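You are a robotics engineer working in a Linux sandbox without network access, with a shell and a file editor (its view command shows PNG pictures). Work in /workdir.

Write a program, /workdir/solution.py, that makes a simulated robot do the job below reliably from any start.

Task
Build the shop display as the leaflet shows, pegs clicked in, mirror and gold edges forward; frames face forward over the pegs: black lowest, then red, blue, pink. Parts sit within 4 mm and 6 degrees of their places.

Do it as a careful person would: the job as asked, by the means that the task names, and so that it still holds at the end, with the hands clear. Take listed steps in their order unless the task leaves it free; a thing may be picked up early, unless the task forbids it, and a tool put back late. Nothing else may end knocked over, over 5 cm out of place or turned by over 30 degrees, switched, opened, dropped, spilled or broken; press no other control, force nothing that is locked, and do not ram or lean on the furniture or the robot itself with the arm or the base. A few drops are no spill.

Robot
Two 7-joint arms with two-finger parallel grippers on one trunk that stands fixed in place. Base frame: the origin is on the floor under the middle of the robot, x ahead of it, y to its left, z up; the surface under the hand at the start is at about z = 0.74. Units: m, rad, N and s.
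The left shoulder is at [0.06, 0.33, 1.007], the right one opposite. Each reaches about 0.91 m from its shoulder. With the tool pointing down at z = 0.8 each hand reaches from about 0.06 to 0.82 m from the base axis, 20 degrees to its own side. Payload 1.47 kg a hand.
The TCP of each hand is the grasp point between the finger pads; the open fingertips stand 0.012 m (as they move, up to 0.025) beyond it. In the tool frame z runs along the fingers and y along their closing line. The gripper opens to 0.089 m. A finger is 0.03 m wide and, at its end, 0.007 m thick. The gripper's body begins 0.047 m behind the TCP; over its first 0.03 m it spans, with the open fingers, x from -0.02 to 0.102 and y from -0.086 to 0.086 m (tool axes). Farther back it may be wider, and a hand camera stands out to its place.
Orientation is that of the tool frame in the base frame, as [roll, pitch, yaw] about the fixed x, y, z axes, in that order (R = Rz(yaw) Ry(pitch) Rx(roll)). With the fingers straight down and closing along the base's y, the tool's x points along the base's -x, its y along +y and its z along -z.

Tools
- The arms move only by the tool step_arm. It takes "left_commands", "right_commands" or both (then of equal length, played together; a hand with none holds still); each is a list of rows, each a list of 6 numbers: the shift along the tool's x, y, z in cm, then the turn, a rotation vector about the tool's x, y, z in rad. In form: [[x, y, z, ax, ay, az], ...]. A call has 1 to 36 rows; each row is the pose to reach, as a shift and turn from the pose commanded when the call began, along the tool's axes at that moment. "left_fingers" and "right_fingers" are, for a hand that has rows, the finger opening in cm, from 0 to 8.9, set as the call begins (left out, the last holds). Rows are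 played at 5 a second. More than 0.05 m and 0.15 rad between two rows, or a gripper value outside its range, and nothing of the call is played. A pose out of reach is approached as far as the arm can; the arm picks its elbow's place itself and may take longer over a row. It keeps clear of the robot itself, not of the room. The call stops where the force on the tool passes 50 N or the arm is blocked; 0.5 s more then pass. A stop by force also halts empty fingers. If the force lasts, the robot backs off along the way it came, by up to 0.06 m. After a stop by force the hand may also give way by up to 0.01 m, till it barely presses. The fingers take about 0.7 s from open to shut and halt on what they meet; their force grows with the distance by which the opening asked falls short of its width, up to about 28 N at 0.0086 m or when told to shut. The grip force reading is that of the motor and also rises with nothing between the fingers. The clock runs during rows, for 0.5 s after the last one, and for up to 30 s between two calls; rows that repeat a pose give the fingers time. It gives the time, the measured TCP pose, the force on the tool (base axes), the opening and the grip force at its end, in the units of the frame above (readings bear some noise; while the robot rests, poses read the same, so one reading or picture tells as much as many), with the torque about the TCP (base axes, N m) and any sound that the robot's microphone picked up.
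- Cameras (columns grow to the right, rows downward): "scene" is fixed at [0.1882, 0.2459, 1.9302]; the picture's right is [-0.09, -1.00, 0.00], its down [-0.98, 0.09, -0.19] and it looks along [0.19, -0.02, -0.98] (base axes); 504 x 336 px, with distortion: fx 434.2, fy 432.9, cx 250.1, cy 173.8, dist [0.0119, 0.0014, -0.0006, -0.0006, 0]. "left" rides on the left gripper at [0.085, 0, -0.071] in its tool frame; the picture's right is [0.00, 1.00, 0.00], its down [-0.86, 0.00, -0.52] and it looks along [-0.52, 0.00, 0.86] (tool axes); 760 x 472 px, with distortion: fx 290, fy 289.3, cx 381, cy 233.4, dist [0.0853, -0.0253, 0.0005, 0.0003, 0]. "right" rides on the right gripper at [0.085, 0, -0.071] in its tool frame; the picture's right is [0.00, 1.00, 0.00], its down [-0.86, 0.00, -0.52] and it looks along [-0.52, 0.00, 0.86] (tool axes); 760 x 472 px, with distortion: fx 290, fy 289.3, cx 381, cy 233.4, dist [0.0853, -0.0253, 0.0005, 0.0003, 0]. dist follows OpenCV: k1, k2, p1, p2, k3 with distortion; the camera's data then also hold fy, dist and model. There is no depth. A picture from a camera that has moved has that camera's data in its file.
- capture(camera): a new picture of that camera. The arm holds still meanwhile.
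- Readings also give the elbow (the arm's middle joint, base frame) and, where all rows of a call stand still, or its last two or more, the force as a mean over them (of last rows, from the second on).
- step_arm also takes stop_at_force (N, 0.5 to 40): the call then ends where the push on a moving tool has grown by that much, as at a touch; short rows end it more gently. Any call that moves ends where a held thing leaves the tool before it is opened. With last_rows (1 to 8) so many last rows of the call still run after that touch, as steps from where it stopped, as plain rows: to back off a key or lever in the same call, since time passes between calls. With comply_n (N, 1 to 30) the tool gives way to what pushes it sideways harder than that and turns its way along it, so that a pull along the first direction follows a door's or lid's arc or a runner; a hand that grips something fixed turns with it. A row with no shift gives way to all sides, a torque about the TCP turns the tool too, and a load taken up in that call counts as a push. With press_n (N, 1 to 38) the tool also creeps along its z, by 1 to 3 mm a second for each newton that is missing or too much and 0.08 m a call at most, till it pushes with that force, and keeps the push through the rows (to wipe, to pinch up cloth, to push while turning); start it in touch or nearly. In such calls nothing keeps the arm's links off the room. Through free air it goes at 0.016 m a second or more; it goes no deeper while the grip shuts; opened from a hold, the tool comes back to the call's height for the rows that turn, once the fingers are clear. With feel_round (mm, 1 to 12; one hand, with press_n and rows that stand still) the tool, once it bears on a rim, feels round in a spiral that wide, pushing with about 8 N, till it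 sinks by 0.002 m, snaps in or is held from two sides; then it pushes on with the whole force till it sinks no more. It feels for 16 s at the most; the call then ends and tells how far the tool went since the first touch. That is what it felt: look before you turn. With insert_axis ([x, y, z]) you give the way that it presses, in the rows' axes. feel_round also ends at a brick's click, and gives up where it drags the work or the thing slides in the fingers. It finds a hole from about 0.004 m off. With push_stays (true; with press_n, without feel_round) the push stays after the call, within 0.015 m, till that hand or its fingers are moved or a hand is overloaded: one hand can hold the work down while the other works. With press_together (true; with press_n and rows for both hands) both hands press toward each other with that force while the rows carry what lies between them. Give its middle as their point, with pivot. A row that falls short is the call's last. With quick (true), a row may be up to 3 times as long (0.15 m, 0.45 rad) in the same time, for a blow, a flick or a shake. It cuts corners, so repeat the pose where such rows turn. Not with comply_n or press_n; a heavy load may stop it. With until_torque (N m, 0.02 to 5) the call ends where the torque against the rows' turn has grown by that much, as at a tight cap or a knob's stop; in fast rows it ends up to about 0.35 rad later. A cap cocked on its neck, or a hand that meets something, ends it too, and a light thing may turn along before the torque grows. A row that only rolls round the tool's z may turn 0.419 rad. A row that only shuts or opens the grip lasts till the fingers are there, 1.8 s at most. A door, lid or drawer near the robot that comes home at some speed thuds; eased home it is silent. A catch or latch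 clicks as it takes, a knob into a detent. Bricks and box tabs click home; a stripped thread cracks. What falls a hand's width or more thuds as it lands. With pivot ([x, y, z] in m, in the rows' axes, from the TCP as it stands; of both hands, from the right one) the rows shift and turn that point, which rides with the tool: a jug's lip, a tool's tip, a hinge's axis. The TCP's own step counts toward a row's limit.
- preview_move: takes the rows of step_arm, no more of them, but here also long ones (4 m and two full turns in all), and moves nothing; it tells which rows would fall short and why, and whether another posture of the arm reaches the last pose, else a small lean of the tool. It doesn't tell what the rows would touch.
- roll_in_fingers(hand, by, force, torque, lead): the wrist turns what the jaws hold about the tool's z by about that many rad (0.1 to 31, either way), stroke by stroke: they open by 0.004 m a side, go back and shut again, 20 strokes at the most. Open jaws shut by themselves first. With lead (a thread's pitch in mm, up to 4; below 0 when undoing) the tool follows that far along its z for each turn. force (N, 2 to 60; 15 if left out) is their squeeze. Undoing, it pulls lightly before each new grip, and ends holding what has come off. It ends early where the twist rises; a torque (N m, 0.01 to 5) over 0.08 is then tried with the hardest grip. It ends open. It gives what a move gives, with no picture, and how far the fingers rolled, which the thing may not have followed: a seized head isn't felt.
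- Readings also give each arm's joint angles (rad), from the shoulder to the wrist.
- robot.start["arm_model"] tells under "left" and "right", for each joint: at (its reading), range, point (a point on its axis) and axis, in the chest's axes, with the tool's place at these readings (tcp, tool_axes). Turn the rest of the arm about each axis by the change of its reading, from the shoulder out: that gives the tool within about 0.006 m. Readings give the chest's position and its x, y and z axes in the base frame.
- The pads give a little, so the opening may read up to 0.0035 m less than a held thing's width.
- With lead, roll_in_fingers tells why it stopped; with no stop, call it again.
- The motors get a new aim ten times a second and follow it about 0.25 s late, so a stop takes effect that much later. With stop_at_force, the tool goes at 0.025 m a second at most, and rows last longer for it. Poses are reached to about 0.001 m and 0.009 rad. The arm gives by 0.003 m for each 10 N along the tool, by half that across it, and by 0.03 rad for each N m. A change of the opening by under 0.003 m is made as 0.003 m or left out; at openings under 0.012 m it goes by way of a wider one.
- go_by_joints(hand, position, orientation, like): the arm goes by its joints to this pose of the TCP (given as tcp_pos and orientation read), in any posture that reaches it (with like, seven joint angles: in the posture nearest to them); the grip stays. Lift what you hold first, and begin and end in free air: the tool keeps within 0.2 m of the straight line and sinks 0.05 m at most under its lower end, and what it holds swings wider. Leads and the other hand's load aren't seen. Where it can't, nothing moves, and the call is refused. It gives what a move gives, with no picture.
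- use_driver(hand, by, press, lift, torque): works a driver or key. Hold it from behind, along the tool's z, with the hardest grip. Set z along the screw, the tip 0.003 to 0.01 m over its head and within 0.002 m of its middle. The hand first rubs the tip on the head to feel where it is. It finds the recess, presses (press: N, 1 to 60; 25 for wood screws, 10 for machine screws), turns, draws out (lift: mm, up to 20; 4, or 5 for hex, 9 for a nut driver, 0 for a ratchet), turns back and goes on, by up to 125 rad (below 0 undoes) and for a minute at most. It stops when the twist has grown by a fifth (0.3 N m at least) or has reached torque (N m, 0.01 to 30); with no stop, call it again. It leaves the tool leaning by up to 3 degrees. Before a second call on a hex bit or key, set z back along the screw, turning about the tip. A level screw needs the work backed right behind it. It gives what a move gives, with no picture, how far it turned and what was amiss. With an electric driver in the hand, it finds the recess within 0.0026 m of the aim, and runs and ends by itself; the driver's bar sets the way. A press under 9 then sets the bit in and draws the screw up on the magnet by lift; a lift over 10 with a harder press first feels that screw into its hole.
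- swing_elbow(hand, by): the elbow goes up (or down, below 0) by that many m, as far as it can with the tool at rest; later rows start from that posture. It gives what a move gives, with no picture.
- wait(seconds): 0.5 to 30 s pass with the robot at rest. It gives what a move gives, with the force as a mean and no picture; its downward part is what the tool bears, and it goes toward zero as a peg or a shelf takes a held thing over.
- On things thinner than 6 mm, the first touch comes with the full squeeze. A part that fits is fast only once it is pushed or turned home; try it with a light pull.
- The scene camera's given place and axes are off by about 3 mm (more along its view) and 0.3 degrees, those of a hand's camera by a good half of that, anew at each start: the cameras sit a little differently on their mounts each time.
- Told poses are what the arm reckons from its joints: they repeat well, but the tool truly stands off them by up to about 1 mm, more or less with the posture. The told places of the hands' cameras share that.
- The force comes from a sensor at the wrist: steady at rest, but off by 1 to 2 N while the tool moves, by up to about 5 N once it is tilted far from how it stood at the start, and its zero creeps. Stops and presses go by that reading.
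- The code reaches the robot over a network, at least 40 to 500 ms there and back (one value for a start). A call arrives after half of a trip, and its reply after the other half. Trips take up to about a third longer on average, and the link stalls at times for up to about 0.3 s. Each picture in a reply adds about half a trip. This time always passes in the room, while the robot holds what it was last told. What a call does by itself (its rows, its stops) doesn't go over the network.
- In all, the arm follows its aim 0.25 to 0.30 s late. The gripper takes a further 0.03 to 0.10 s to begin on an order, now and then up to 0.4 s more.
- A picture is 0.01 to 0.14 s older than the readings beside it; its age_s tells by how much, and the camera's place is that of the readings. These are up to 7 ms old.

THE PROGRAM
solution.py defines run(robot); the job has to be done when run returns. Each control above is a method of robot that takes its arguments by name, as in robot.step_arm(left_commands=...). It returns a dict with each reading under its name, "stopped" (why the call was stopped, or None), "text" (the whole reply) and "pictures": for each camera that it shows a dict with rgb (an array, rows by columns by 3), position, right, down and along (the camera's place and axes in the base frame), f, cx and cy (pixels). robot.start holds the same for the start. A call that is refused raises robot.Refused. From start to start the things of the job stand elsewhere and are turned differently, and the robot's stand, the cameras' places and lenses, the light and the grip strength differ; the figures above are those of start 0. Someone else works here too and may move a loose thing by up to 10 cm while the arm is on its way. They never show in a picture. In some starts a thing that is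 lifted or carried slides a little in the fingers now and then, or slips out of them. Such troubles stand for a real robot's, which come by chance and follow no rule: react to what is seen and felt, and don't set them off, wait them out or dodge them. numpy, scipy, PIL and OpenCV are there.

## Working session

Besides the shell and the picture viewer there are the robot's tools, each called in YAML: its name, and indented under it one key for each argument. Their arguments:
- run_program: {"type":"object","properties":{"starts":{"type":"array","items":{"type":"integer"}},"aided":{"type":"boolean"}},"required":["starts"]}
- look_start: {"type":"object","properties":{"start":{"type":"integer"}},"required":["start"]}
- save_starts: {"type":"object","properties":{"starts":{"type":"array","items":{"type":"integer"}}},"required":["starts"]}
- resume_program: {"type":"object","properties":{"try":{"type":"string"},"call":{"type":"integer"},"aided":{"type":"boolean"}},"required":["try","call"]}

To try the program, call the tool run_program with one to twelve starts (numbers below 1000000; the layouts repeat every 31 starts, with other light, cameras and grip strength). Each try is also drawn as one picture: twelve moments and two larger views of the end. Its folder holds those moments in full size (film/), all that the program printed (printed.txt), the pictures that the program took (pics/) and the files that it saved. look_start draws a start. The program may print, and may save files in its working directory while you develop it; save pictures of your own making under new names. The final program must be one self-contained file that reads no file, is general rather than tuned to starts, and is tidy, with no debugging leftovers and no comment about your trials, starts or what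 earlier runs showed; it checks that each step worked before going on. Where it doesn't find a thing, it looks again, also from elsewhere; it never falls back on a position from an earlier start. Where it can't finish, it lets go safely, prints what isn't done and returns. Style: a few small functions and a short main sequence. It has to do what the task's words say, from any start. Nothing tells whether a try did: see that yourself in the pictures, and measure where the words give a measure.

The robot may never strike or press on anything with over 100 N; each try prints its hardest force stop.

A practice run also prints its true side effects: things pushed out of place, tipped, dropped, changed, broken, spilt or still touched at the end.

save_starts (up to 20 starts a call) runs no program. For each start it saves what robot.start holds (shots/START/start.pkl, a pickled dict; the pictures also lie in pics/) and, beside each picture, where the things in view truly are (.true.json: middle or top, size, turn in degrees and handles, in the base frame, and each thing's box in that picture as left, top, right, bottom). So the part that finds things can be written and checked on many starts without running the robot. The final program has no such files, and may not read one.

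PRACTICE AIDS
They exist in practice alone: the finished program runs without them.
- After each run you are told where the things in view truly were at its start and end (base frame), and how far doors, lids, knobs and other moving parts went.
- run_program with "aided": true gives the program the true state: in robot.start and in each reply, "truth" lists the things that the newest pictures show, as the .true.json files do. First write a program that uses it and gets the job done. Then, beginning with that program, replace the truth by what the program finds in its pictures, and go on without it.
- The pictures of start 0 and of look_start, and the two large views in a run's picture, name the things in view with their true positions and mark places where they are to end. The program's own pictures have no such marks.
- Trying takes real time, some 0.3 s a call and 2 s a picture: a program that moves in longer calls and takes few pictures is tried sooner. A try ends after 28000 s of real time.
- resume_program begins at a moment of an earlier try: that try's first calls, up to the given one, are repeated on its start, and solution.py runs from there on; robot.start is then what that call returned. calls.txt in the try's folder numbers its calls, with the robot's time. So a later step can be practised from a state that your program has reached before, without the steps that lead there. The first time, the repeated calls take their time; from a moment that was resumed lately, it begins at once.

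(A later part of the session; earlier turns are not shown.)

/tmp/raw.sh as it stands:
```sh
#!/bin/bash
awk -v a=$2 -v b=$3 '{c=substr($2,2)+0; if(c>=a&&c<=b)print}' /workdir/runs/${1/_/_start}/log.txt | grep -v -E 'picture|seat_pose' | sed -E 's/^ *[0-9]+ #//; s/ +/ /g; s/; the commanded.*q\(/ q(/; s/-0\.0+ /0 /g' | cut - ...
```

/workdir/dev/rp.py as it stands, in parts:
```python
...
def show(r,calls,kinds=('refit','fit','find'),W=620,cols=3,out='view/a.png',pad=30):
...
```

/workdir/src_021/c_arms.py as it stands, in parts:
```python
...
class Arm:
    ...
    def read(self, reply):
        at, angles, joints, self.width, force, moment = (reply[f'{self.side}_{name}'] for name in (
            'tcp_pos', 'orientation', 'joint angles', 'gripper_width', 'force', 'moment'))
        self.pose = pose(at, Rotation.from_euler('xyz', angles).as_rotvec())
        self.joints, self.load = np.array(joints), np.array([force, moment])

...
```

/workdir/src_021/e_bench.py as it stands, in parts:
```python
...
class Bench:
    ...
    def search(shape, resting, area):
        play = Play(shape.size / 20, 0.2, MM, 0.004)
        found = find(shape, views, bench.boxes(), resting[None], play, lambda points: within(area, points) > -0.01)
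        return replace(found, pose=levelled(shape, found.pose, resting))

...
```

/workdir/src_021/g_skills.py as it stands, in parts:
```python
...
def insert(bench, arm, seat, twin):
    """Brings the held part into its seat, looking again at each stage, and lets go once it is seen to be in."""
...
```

```bash
cd /workdir && python dev/lg.py 021_22 300 456 | grep -v -E 'fit share|park|straighten|go_b|move (left|right) \(300|track plinth|look_at|^[0-9]+ +move.*tilt 1[0-7].*w(19|30|88)' | cut -c1-190 | head -90
```

```text
300     step r n=6 saf=5 -> (608.4 -150.6 867.4) F(-1.0 -1.6 0.0) w24.8
301     step r n=9 saf=3 -> (609.8 -143.9 863.7) F(-1.1 -2.6 0.1) M(0.23 09 07) w24.8 STOP8 touch (hand on the other arm)
302     step r n=1 saf=8 -> (608.8 -146.3 864.6) F(-1.0 -1.5 -0.2) w24.8 = 1
302    close_on right peg@(612 -125 854) step r n=2 fingers=0 -> (608.7 -146.1 864.7) F(-1.1 -1.4 0.1) w12.8
303   let_go left step l n=2 fingers=2.0 -> (610.6 -98.6 859.3) F(-0.5 0 -0.4) w19.5 step l n=5  -> (605.9 -73.0 902.4) F(-0.4 -0.1 -0.6) w19.5 step r n=2 fingers=0 -> (608.7 -146.0 864.6) F
306  insert right seat peg (0 -38 70) (0 0 0) yaw 150 tilt 0.0
307   move right (494 128 875) yaw 58.5 tilt 180.0 step r n=19  -> (537.2 7.8 931.7) F(0 -0.6 -0.7) w12.8  step r n=18  -> (494.4 127.4 874.1) F(-0.2 -0.6 -0.3) w12.8 
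309   track_held right
312    0.56 of 128 moved (-3.9 -6.5 -10.7) (0.6 1.0 -0.8)
314   misfit 6.53 (-6.6 3.6 19.5) (0.9 -0.7 -0.9)
315   step r n=6 saf=5 -> (497.9 134.4 865.0) F(-0.1 -0.6 -0.1) w12.8
315   track_held right 0
316   misfit 3.27 (0.2 0.1 10.5) (0.2 0 0.4)
316   work_in right peg (498 134 855) yaw 59.2 tilt 178.8 0.0018
317    step r n=12 saf=3.5 -> (497.2 134.3 853.3) F(-0.4 -0.8 -0.2) w12.8
317    bear right 16
318     step r n=3  -> (497.6 135.2 851.9) F(-2.6 -2.7 8.1) w12.8
319     step r n=2  -> (497.6 135.2 851.9) F(-2.5 -2.6 11.7) w12.8
320     step r n=1  -> (497.9 135.4 851.9) F(-3.6 -3.2 14.1) w12.8
321     step r n=1  -> (497.9 135.3 851.9) F(-2.3 -2.1 14.8) w12.8
321    bear right 1
322     step r n=3  -> (497.5 133.9 851.8) F(1.6 -0.1 6.8) w12.8
323     step r n=1  -> (497.2 133.5 851.8) F(1.1 -0.1 3.5) w12.8
324     step r n=1  -> (497.4 133.1 851.7) F(1.0 0.5 2.1) w12.8
325     step r n=1  -> (497.4 133.4 851.7) F(0.7 -0.1 2.4) w12.8
325   track_held right 0
326   misfit 0.83 (0.1 0.3 -2.6) (-0.6 -0.1 -0.3)
326   let_go right step r n=2 fingers=2.0 -> (496.4 132.9 850.5) F(-0.5 -0.5 -0.1) w19.5 step r n=5  -> (495.0 133.1 900.5) F(-0.7 -0.9 -0.8) w19.5
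328  click_in right
329   step r n=7 fingers=0 -> (494.1 126.2 861.4) F(-0.6 -0.7 2.4) w0 
330   step r n=8 saf=4 -> (494.3 126.5 861.5) F(-0.4 -0.6 0.0) M(0.11 03 0.00) w0 STOP4 touch
330   bear right 15
331    step r n=3  -> (495.2 127.7 861.5) F(-1.3 -0.9 9.4) w0.0
332    step r n=2  -> (496.1 128.8 861.3) F(-1.2 -0.4 12.9) w0.0
333    step r n=1  -> (495.9 129.3 861.1) F(-1.2 -0.3 15.2) w0.0
334    step r n=1  -> (497.0 129.6 861.1) F(-1.0 -0.1 15.8) w0.0
334   bear right 25
335    step r n=2  -> (498.1 132.3 860.5) F(1.6 2.6 20.3) w0.0
336    step r n=2  -> (498.6 135.2 859.9) F(1.7 5.0 22.1) w0.0
337    step r n=1  -> (499.4 138.0 858.0) F(3.6 8.0 20.5) w0.0
338    step r n=2  -> (501.7 137.4 857.7) F(2.4 3.6 26.5) w0.0
338   bear right 35
339    step r n=2  -> (504.9 140.6 856.1) F(6.5 7.5 27.0) w0.0
340    step r n=2  -> (505.1 141.8 853.3) F(0 -0.5 0.9) M(0.17 04 0.00) w0 STOP2 the force on the tool passed its limit at 50 N (the readings are from after the stop)
341    step r n=6  -> (505.5 144.0 852.7) F(-8.6 -5.8 22.9) w0.0
342    step r n=3  -> (505.8 144.7 852.5) F(-8.2 -4.6 29.1) w0.0
342   bear right 44
343    step r n=3  -> (505.4 145.4 852.3) F(-10.9 -7.4 39.4) w0.0
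344    step r n=2  -> (505.3 145.3 852.3) F(-8.1 -4.9 42.2) w0.0
345    step r n=1  -> (505.2 145.2 852.3) F(-5.2 -4.2 42.1) w0.0
346    step r n=1  -> (505.1 145.1 852.3) F(-4.4 -3.4 44.0) w0.0
347   step r n=7 fingers=3.0 -> (493.9 124.8 891.4) F(-0.5 -0.5 -0.6) w30.1  = 0
348  confirm seat peg (0 -38 70) peg@(494 126 817)
348   sits_right seat peg (0 -38 70) peg@(494 126 817)
348    0.43 of 88 moved (1.2 8.2 -5.3) (-8.5 -0.8 -34.3)
348    misfit 3.48 (7.8 -0.7 -8.0) (0.6 8.5 -4.6) = 0 (495 133 802) yaw -156.5 tilt 8.5 | e-t (-2.7 -6.7 -9.8) yaw -37.0 tilt 90
352   sits_right seat peg (0 -38 70) peg@(495 134 812)
352    0.41 of 212 moved (2.2 0.6 1.4) (-7.0 -12.5 17.0)
352    misfit 3.29 (7.3 -3.1 -7.0) (-13.5 14.7 11.4) = 0 (500 133 804) yaw -139.7 tilt 19.9 | e-t (-0.6 -6.1 -8.4) yaw -37.0 tilt 90
352   TROUBLE the peg does not sit right
352 empty_hands
352 seek peg@(497 135 814)
358  find share 0.18 of 281
362  track peg@(465 26 827) 0.10 of 360 moved (1.6 3.1 0.9) (-5.8 4.6 22.7) = 0 (472 32 832) yaw -35.2 tilt 115.7 | e-t (-33.1 -115.2 5.3) yaw -37.0 tilt 90
362  overview
382  find share 0.57 of 486
386  track peg@(288 34 872) 0.19 of 274 moved (26.0 6.6 2.6) (7.8 55.4 157.9) = 0 (294 26 874) yaw 61.4 tilt 99.8 | e-t (-209.7 -106.6 50.4) yaw -37.0 tilt 90
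390  find share 0.50 of 404
394  track peg@(282 156 794) 0.15 of 260 moved (-12.0 18.3 -2.9) (4.4 -7.4 19.2) = 0 (287 149 788) yaw -163.3 tilt 53.1 | e-t (-215.9 15.4 -28.1) yaw -37.0 tilt 90
394  overview
413  find share 0.62 of 491
417  track peg@(317 37 925) 0.20 of 343 moved (16.7 12.6 -1.8) (1.4 4.7 -13.3) = 0 (312 46 923) yaw -155.8 tilt 80.6 | e-t (-180.9 -104.4 102.7) yaw -37.0 tilt 90
417  TROUBLE the peg is nowhere to be seen
417 empty_hands
417 bring seat peg (0 -38 70)
417  best_plan peg@(630 174 746) = plan 10.2 left grasp at(0 0 -6) z(0.00 -1.00 0.00) x(0.00 0.00 1.00) w13 > right grasp at(0 0 15) z(0.00 0.00 -1.00) x(1.00 0.00 0.00) w13 cpu 2.3
417  take_hold peg@(630 174 746) left grasp at(0 0 -6) z(0.00 -1.00 0.00) x(0.00 0.00 1.00) w13
417   move left (627 191 816) yaw -82.1 tilt 180 0.025 step l n=21 fingers=2.5 -> (628.2 192.1 816.8) F(-0.6 -0.1 -0.6) w24.8 
419   track peg@(630 174 746) 0.71 of 139 moved (-0.3 -0.5 0) (-0.2 -0.1 0.2) = 1 (628 184 746) yaw 8.2 tilt 90 | e-t (0.3 -0.3 -0.7) yaw -171.0 tilt 90
420   step l n=11 saf=6 -> (626.0 190.3 765.7) F(-0.5 -0.2 -0.8) w24.8
421   track peg@(629 174 746) 0.64 of 120 moved (-0.5 0 -0.1) (0.1 0 0.9) = 1 (627 184 746) yaw 9.1 tilt 90 | e-t (-0.2 -0.3 -0.7) yaw -171.0 tilt 90
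421   close_on left peg@(629 174 746) step l n=2 fingers=0 -> (626.1 190.1 765.7) F(-0.4 -0.2 -0.8) w12.8 step l n=6  -> (626.7 190.7 805.9) F(-0.6 -0.1 -0.9) w12.8
423  hand_over plan 10.2 left grasp at(0 0 -6) z(0.00 -1.00 0.00) x(0.00 0.00 1.00) w13 > right grasp at(0 0 15) z(0.00 0.00 -1.00) x(1.00 0.00 0.00) w13
423   move left (463 -29 915) yaw -84.0 tilt 172.2 step l n=12  -> (463.0 -29.3 914.9) F(-0.6 -0.2 -0.6) w12.8 
424   take_over left right grasp at(0 0 15) z(0.00 0.00 -1.00) x(1.00 0.00 0.00) w13
424    track_held left
425    move right (469 -105 897) yaw 6.1 tilt 91.1 0.025 step r n=28 fingers=2.5 -> (468.7 -104.4 897.2) F(-1.2 -2.7 0.0) w24.8  step l n=2 fingers=0 -> (463.3 -29.1 915.0) F(-0.3 0 -0.7) w1
428    0.55 of 91 moved (0 0.8 -0.7) (-0.6 0.5 0.1)
428    reach_in left right
429     step r n=7 saf=5 -> (465.3 -75.3 895.9) F(-1.5 -2.6 0.2) w24.8
```

```bash
cd /workdir && /tmp/raw.sh 021_22 309 316 | grep -v -E 'park|move|step' | cut -c1-160; /tmp/raw.sh 021_17 305 322 | grep -v -E 'park|move |step|plinth' | cut -c1-160 | head -30; OMP_NUM_THREADS=1 python - <<'E'
import sys; sys.path.insert(0,'/workdir/dev'); from rp import *
r=Run('021_22'); show(r,[(310,0),(312,0),(348,2),(352,2)],W=380,cols=4,pad=40)
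E
```

```text
309 track_held right
310 look_at 0.164
313 straighten left
314 go_b l n=0 -> (298.2 619.2 1122.5) F(-0.6 -0.6 -0.5) w19.5 
314 = (490 121 829) yaw -122.4 tilt 1.2 | est-true (-2.7 -5.4 -8.3) yaw -32.0 tilt 3
314 track plinth@(456 128 750) 0.004
314 = 1 (456 128 740) yaw 88.5 tilt 0.0 | est-true (0.9 -0.1 -0.1) yaw 89.0 tilt 0
314 = (494 127 810) yaw 88.5 tilt 0.0 
314 misfit 6.53 (-6.6 3.6 19.5) (0.9 -0.7 -0.9)
315 track_held right 0
316 = (494 127 820) yaw -121.3 tilt 0.2 | est-true (-1.7 -5.9 -8.3) yaw -31.0 tilt 3
316 track plinth@(456 128 750) 0.004
316 = 1 (456 128 740) yaw 88.3 tilt 0.0 | est-true (1.1 0 -0.2) yaw 89.0 tilt 0
316 = (494 127 810) yaw 88.3 tilt 0.0 
316 misfit 3.27 (0.2 0.1 10.5) (0.2 0.0 0.4)
316 work_in right peg (498 134 855) yaw 59.2 tilt 178.8 0.0018
307 = 1 
307 close_on right peg@(592 -117 849)
308 let_go left
311 insert right seat peg (0 62 126) (0 0 0) yaw 180.0 tilt 0.0
312 straighten left
313 go_b l n=0 -> (299.1 619.1 1123.1) F(-0.6 0.4 0.0) w20.0 
314 track_held right
315 fit share 0.20 of 63 moved (0.3 0 -0.3) (0.0 0.0 -0.0) cpu 0.0
315 fit share 0.22 of 67 moved (0.3 -0.1 -0.5) (0 0.1 -0.0) cpu 0.0
315 look_at 0.164
317 refit share 0.40 of 146 moved (-1.8 -0.1 -9.5) (0.6 -2.7 -0.4) cpu 0.1
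318 = (523 150 886) yaw 89.6 tilt 2.9 | est-true (-1.7 -0.1 -10.7) yaw -179.0 tilt 1
318 refit share 0.65 of 469 moved (0.9 -0.5 0.0) (0.0 0.0 -0.1) cpu 0.1
318 = 1 (462 149 740) yaw -90.0 tilt 0.0 | est-true (-0.6 -0.9 0.0) yaw -90.0 tilt 0
318 fit share 0.73 of 189 moved (-0.2 0.1 0.0) (0.0 0.0 0.0) cpu 0.0
318 = (524 149 866) yaw -90.0 tilt 0.0 
318 misfit 6.24 (-0.7 -1.9 19.9) (2.9 0.2 -0.5)
319 track_held right 0
320 fit share 0.26 of 81 moved (-0.4 0.1 0.4) (0.0 0 0.0) cpu 0.0
320 fit share 0.27 of 81 moved (-0.4 0 1.0) (0.0 -0.1 -0.0) cpu 0.0
320 = (524 149 876) yaw 90.1 tilt 0.1 | est-true (-1.7 -0.1 -10.6) yaw -178.0 tilt 3
320 refit share 0.58 of 194 moved (-0.2 0.7 -0.5) (0.0 0.0 0.1) cpu 0.1
320 = 1 (462 150 740) yaw -89.9 tilt 0.0 | est-true (-0.8 -0.1 -0.5) yaw -90.0 tilt 0
320 fit share 0.67 of 63 moved (-0.4 0.1 -0.0) (0.0 0.0 -0.0) cpu 0.0
320 = (524 150 865) yaw -89.9 tilt 0.0 
320 misfit 3.31 (1.2 0.5 10.5) (0.1 0.0 -0.0)
320 work_in right peg (527 150 909) yaw 0.5 tilt 177.2 0.0018
321 bear right 16
```

View /workdir/view/a.png

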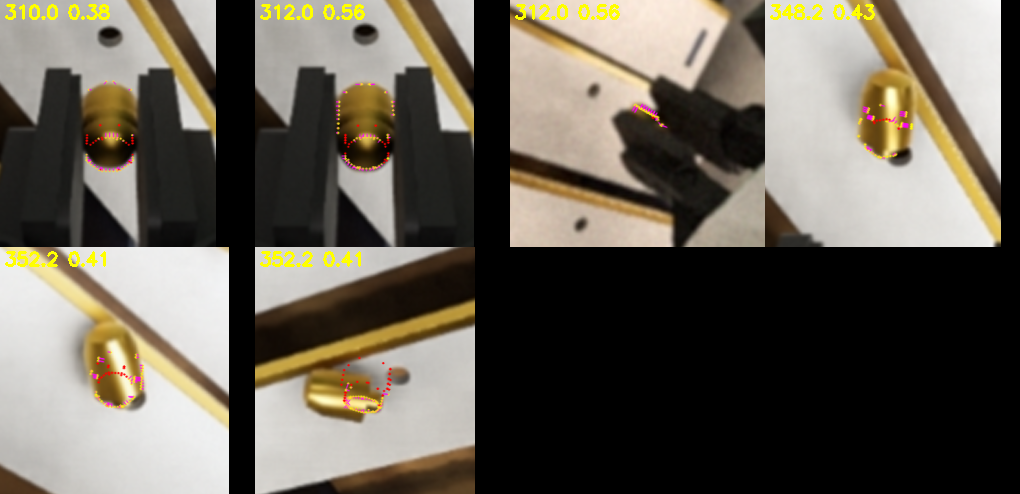

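```bash
cd /workdir && OMP_NUM_THREADS=1 python - <<'E'
import sys; sys.path.insert(0,'/workdir/dev'); from rp import *
r=Run('021_17'); show(r,[(315,0),(317,0),(320,0)],W=380,cols=4,pad=40)
E
cat > /tmp/b.py <<'E'
import re,glob
for f in sorted(glob.glob('/workdir/runs/021_start*/log.txt')):
    L=open(f).read().split('\n'); out=[]
    for k,l in enumerate(L):
        if re.search(r'insert \w+ seat peg',l):
            j=next(j for j in range(k,len(L)) if 'track_held' in L[j]); e=next(e for e in range(j,len(L)) if re.search(r'= .*est-true',L[e]))
            sh=re.findall(r'share (\S+)',' '.join(L[j:e])); t=re.search(r'est-true (\(.*?\))',L[e])[1]
            out.append(L[j].split()[1]+' '+'/'.join(sh)+t)
    print(f.split('start')[1][:2],' '.join(out))
E
python /tmp/b.py
```

```text
0/ #207 0.44/0.40(-1.2 0.4 0.3) #253 0.32/0.32(50.2 -0.4 57.9) #302 0.34/0.37(1.0 -0.4 -0.5) #354 0.33/0.35(50.1 0.1 58.1)
1/ #180 0.31/0.29(-109.6 257.6 77.1) #240 0.36/0.35(-0.2 -1.0 -1.3) #286 0.36/0.41(0.1 -2.3 0.8) #348 0.37/0.37(48.6 -1.5 57.3)
13 #257 0.40/0.37(-188.2 208.3 77.4) #294 0.40/0.37(-0.4 -1.6 -0.9) #361 0.36/0.33(0.6 -0.3 -0.9)
17 #189 0.27/0.28(80.7 52.9 78.0) #228 0.34/0.36(130.5 53.7 104.5) #275 0.27/0.25(0.3 -0.2 0.4) #314 0.20/0.22/0.40(-1.7 -0.1 -10.7) #457 0.37/0.39(0.4 -0.0 -1.9)
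18 #200 0.31/0.29(-103.1 283.0 76.9) #247 0.36/0.39(-0.7 -0.5 -0.5) #294 0.25/0.29(48.4 1.0 57.6) #341 0.38/0.38(-0.3 0.3 -2.2)
21 #223 0.27/0.33(-0.7 0.9 0.4) #274 0.38/0.39(-0.0 0.1 -1.8) #340 0.24/0.26(98.4 0.4 85.1) #375 0.25/0.24(1.6 -1.7 0.6)
22 #230 0.22/0.24(38.2 -137.5 76.4) #309 0.38/0.43/0.56(-2.7 -5.4 -8.3) #439 0.14/0.37/0.33(1.0 0.2 0.1)
3/ #266 0.41/0.47(0.7 -0.7 -1.3) #314 0.30/0.30(-1.7 0.3 -1.3) #401 0.38/0.38(99.4 1.3 83.9) #447 0.52/0.56(0.1 1.5 -2.1)
4/ #291 0.33/0.33(-0.6 0.7 -1.2) #341 0.33/0.31(1.3 -0.6 -0.7) #419 0.35/0.37(-49.1 -0.7 57.5) #462 0.41/0.40(-97.0 -2.0 84.5)
5/ #203 0.41/0.40(-1.2 -0.1 -1.4) #252 0.35/0.35(-0.3 0.8 -1.1) #301 0.35/0.38(-1.4 0.0 -1.2) #363 0.28/0.25(0.1 0.4 0.1)
8/ #199 0.50/0.49(1.3 0.1 -0.2) #261 0.36/0.38(0.4 -0.3 -0.5) #308 0.45/0.46(50.9 -2.2 57.3) #372 0.35/0.41(50.7 -1.6 57.4)
9/ #184 0.38/0.43(0.2 0.9 -1.7) #230 0.41/0.42(49.9 1.3 57.4) #280 0.41/0.45(-0.1 1.8 -1.6) #339 0.48/0.49(50.1 1.4 56.3)
```

View /workdir/view/a.png

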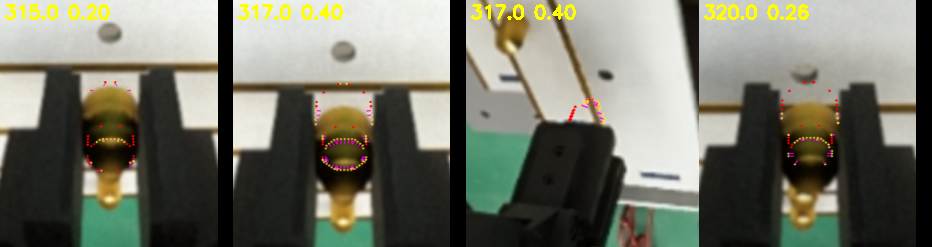

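```bash
cd /workdir && python dev/lg.py 021_13 391 412 | grep -v -E 'fit share|park|straighten|go_b|move (left|right) \(300|track plinth|look_at|^[0-9]+ +move.*tilt 1[0-7].*w(19|30|88|0)' | cut -c1-190 | head -34; for s in 0 1 3 4 13 17 18 22; do grep -B4 'is not where it was' runs/021_start$s/log.txt | grep -E 'refit|est-true' | sed -E 's/^ *[0-9]+ //; s/ +/ /g; s/cpu.*//' | paste - - | sed -E "s/\t#[0-9]+//; s/^/$s/; s/refit share//" | cut -c1-170; done
```

```text
391   track peg@(725 -357 746) 0.66 of 158 moved (-1.9 0.9 0) (0.6 -0.3 1.7) = 1 (728 -347 746) yaw -28.4 tilt 90 | e-t (119.2 -480.9 -102.7) yaw 94.0 tilt 0
391 bring seat peg (0 62 126)
391  best_plan peg@(723 -356 746) = plan 10.2 right grasp at(0 0 -6) z(0.00 -1.00 0.00) x(0.00 00 -1.00) w13 > left grasp at(0 0 15) z(0.00 00 -1.00) x(0.00 -1.00 0.00) w13 cpu 1.0
391  take_hold peg@(723 -356 746) right grasp at(0 0 -6) z(0.00 -1.00 0.00) x(0.00 00 -1.00) w13
391   move right (731 -341 816) yaw 61.6 tilt 180 0.025 step r n=15  -> (731.9 -340.7 816.4) F(-0.4 -0.2 0.3) w19.5  step r n=2 fingers=2.5 -> (731.8 -340.9 816.2) F(-0.4 -0.2 0.2) w24.9
394   track peg@(723 -356 746) 0.71 of 138 moved (-0.5 -1.2 0) (0.2 -0.2 -3.7) = 1 (728 -348 746) yaw -32.1 tilt 90 | e-t (118.7 -482.1 -102.7) yaw 94.0 tilt 0
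395   step r n=14 saf=6 -> (731.1 -343.4 765.1) F(-0.4 -0.3 0.8) w24.9
396   track peg@(723 -357 746) 0.62 of 108 moved (0.4 0.1 0) (0.2 -0.1 -1.2) = 1 (729 -348 746) yaw -33.4 tilt 90 | e-t (119.1 -481.9 -102.7) yaw 94.0 tilt 0
396   close_on right peg@(723 -357 746) step r n=2 fingers=0 -> (731.1 -343.4 765.1) F(-0.1 -0.1 0.6) w12.9 step r n=6  -> (731.2 -342.9 805.3) F(-0.7 0.1 -0.2) w12.9
398  hand_over plan 10.2 right grasp at(0 0 -6) z(0.00 -1.00 0.00) x(0.00 00 -1.00) w13 > left grasp at(0 0 15) z(0.00 00 -1.00) x(0.00 -1.00 0.00) w13
400    wait r n=0 seconds=1 -> (696.8 -298.7 834.7) F(0.1 0.1 0.3) w0.0
400    TROUBLE the peg slipped out of the fingers
400 empty_hands
400 seek peg@(682 -304 747)
404  find share 0.68 of 259
408  track peg@(686 -326 745) 0.55 of 290 moved (1.2 -0.1 -0.1) (-4.9 8.0 4.4) = 1 (682 -334 740) yaw 146.9 tilt 61.7 | e-t (83.0 -451.0 -104.4) yaw 94.0 tilt 0
408 bring seat peg (0 62 126)
408  best_plan peg@(687 -326 745) = plan 15.6 right grasp at(0 0 11) z(0.00 -0.91 -0.42) x(0.00 0.42 -0.91) w13 spot (708 -318 746) yaw -31.9 tilt 90.0
408  take_hold peg@(687 -326 745) right grasp at(0 0 11) z(0.00 -0.91 -0.42) x(0.00 0.42 -0.91) w13
412   track peg@(687 -326 745) 0.78 of 172 moved (3.0 8.3 -8.3) (-17.2 16.7 -28.3) = 1 (681 -323 735) yaw 118.5 tilt 85.4 | e-t (86.0 -442.7 -112.7) yaw 94.0 tilt 0
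412   TROUBLE the peg is not where it was
412 empty_hands
412 bring seat peg (0 62 126)
412  best_plan peg@(690 -318 736) = plan inf 
412  unblock peg@(690 -318 736)
412   TROUBLE the hands can not get at the peg
412 empty_hands
412 bring seat peg (0 62 126)
412  best_plan peg@(690 -318 736) = plan inf 
412  unblock peg@(690 -318 736)
412   TROUBLE the hands can not get at the peg
412 empty_hands
412 bring seat peg (0 62 126)
412  best_plan peg@(690 -318 736) = plan inf 
0#184  0.43 of 182 moved (-0.3 1.7 -0.0) (-150.5 -98.7 -0.0)  = 1 (310 -151 746) yaw 5.4 tilt 90.0 | est-true (-1.2 0.7 0.3) yaw 81.0 tilt 90
0#186  0.67 of 164 moved (0.8 -1.5 -0.0) (179.6 -6.3 -0.1)  = 1 (310 -173 746) yaw 170.6 tilt 90.0 | est-true (-0.5 -0.9 0.3) yaw 81.0 tilt 90
0#582  0.23 of 165 moved (2.8 9.4 -6.6) (-4.8 -4.2 -0.0)  = 0 (611 -194 741) yaw -96.7 tilt 27.1 | est-true (16.9 -9.1 6.7) yaw -84.0 tilt 87
1#311  0.67 of 142 moved (-2.3 1.5 -0.0) (89.8 155.9 0.0)  = 1 (591 -116 746) yaw 48.5 tilt 90.0 | est-true (110.7 -254.0 -102.7) yaw 114.0 tilt 0
3#24  0.29 of 108 moved (8.8 -2.8 -0.0) (-42.2 174.9 0.0)  = 0 (877 123 746) yaw 87.0 tilt 90.0 | est-true (-4.6 2.2 0.3) yaw -93.0 tilt 90
4#270  0.72 of 175 moved (0.2 -2.3 -0.0) (-0.4 -0.0 44.5)  = 1 (312 107 746) yaw -171.6 tilt 90.0 | est-true (0.9 -0.1 0.3) yaw 98.0 tilt 90
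4#318  0.70 of 134 moved (-2.4 -3.1 -0.0) (54.2 171.6 0.0)  = 1 (309 -108 746) yaw 72.3 tilt 90.0 | est-true (-0.3 0.3 0.3) yaw -16.0 tilt 90
13#232  0.70 of 198 moved (-0.7 0.3 -0.0) (-172.3 -51.7 -0.1)  = 1 (491 -137 746) yaw 46.1 tilt 90.0 | est-true (-98.9 8.5 0.3) yaw 145.0 tilt 90
13#324  0.41 of 154 moved (0.1 -1.5 -0.0) (-158.9 84.1 0.0)  = 1 (693 -97 746) yaw 179.2 tilt 90.0 | est-true (1.1 -3.5 0.3) yaw -76.0 tilt 90
13#326  0.71 of 170 moved (-1.0 2.7 -0.0) (-178.3 -22.8 0.1)  = 1 (689 -74 746) yaw 15.4 tilt 90.0 | est-true (0.1 -0.7 0.3) yaw -76.0 tilt 90
13#378  0.64 of 99 moved (-0.1 1.6 -0.0) (-0.1 0.0 71.1)  = 1 (716 17 746) yaw -0.2 tilt 90.0 | est-true (111.9 -118.0 -102.7) yaw 94.0 tilt 0
13#412  0.78 of 172 moved (3.0 8.3 -8.3) (-17.2 16.7 -28.3)  = 1 (681 -323 735) yaw 118.5 tilt 85.4 | est-true (86.0 -442.7 -112.7) yaw 94.0 tilt 0
17#166  0.69 of 170 moved (-0.9 0.2 -0.0) (0.0 -0.4 -27.6)  = 1 (239 -25 746) yaw 114.4 tilt 90.0 | est-true (-46.7 -118.0 0.3) yaw -176.0 tilt 90
17#425  0.53 of 112 moved (0.6 -0.1 -0.0) (-0.1 0.3 -28.2)  = 1 (576 -432 739) yaw -86.1 tilt 0.4 | est-true (1.0 0.3 -1.1) yaw 45.0 tilt 0
17#439  0.56 of 114 moved (0.3 -0.1 -0.0) (-0.6 -0.0 20.1)  = 1 (575 -432 738) yaw 71.4 tilt 0.6 | est-true (0.1 -0.1 -2.3) yaw 45.0 tilt 0
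18#178  0.74 of 152 moved (1.6 0.1 -0.0) (170.9 56.4 -0.0)  = 1 (383 270 746) yaw 11.0 tilt 90.0 | est-true (-191.5 241.1 0.3) yaw -21.0 tilt 90
22#265  0.00 of 0 moved (0.0 0.0 0.0) (-0.0 -0.0 0.0)  = 0 (494 263 746) yaw 91.2 tilt 90.0 | est-true (-0.2 -0.6 0.3) yaw 4.0 tilt 90
```

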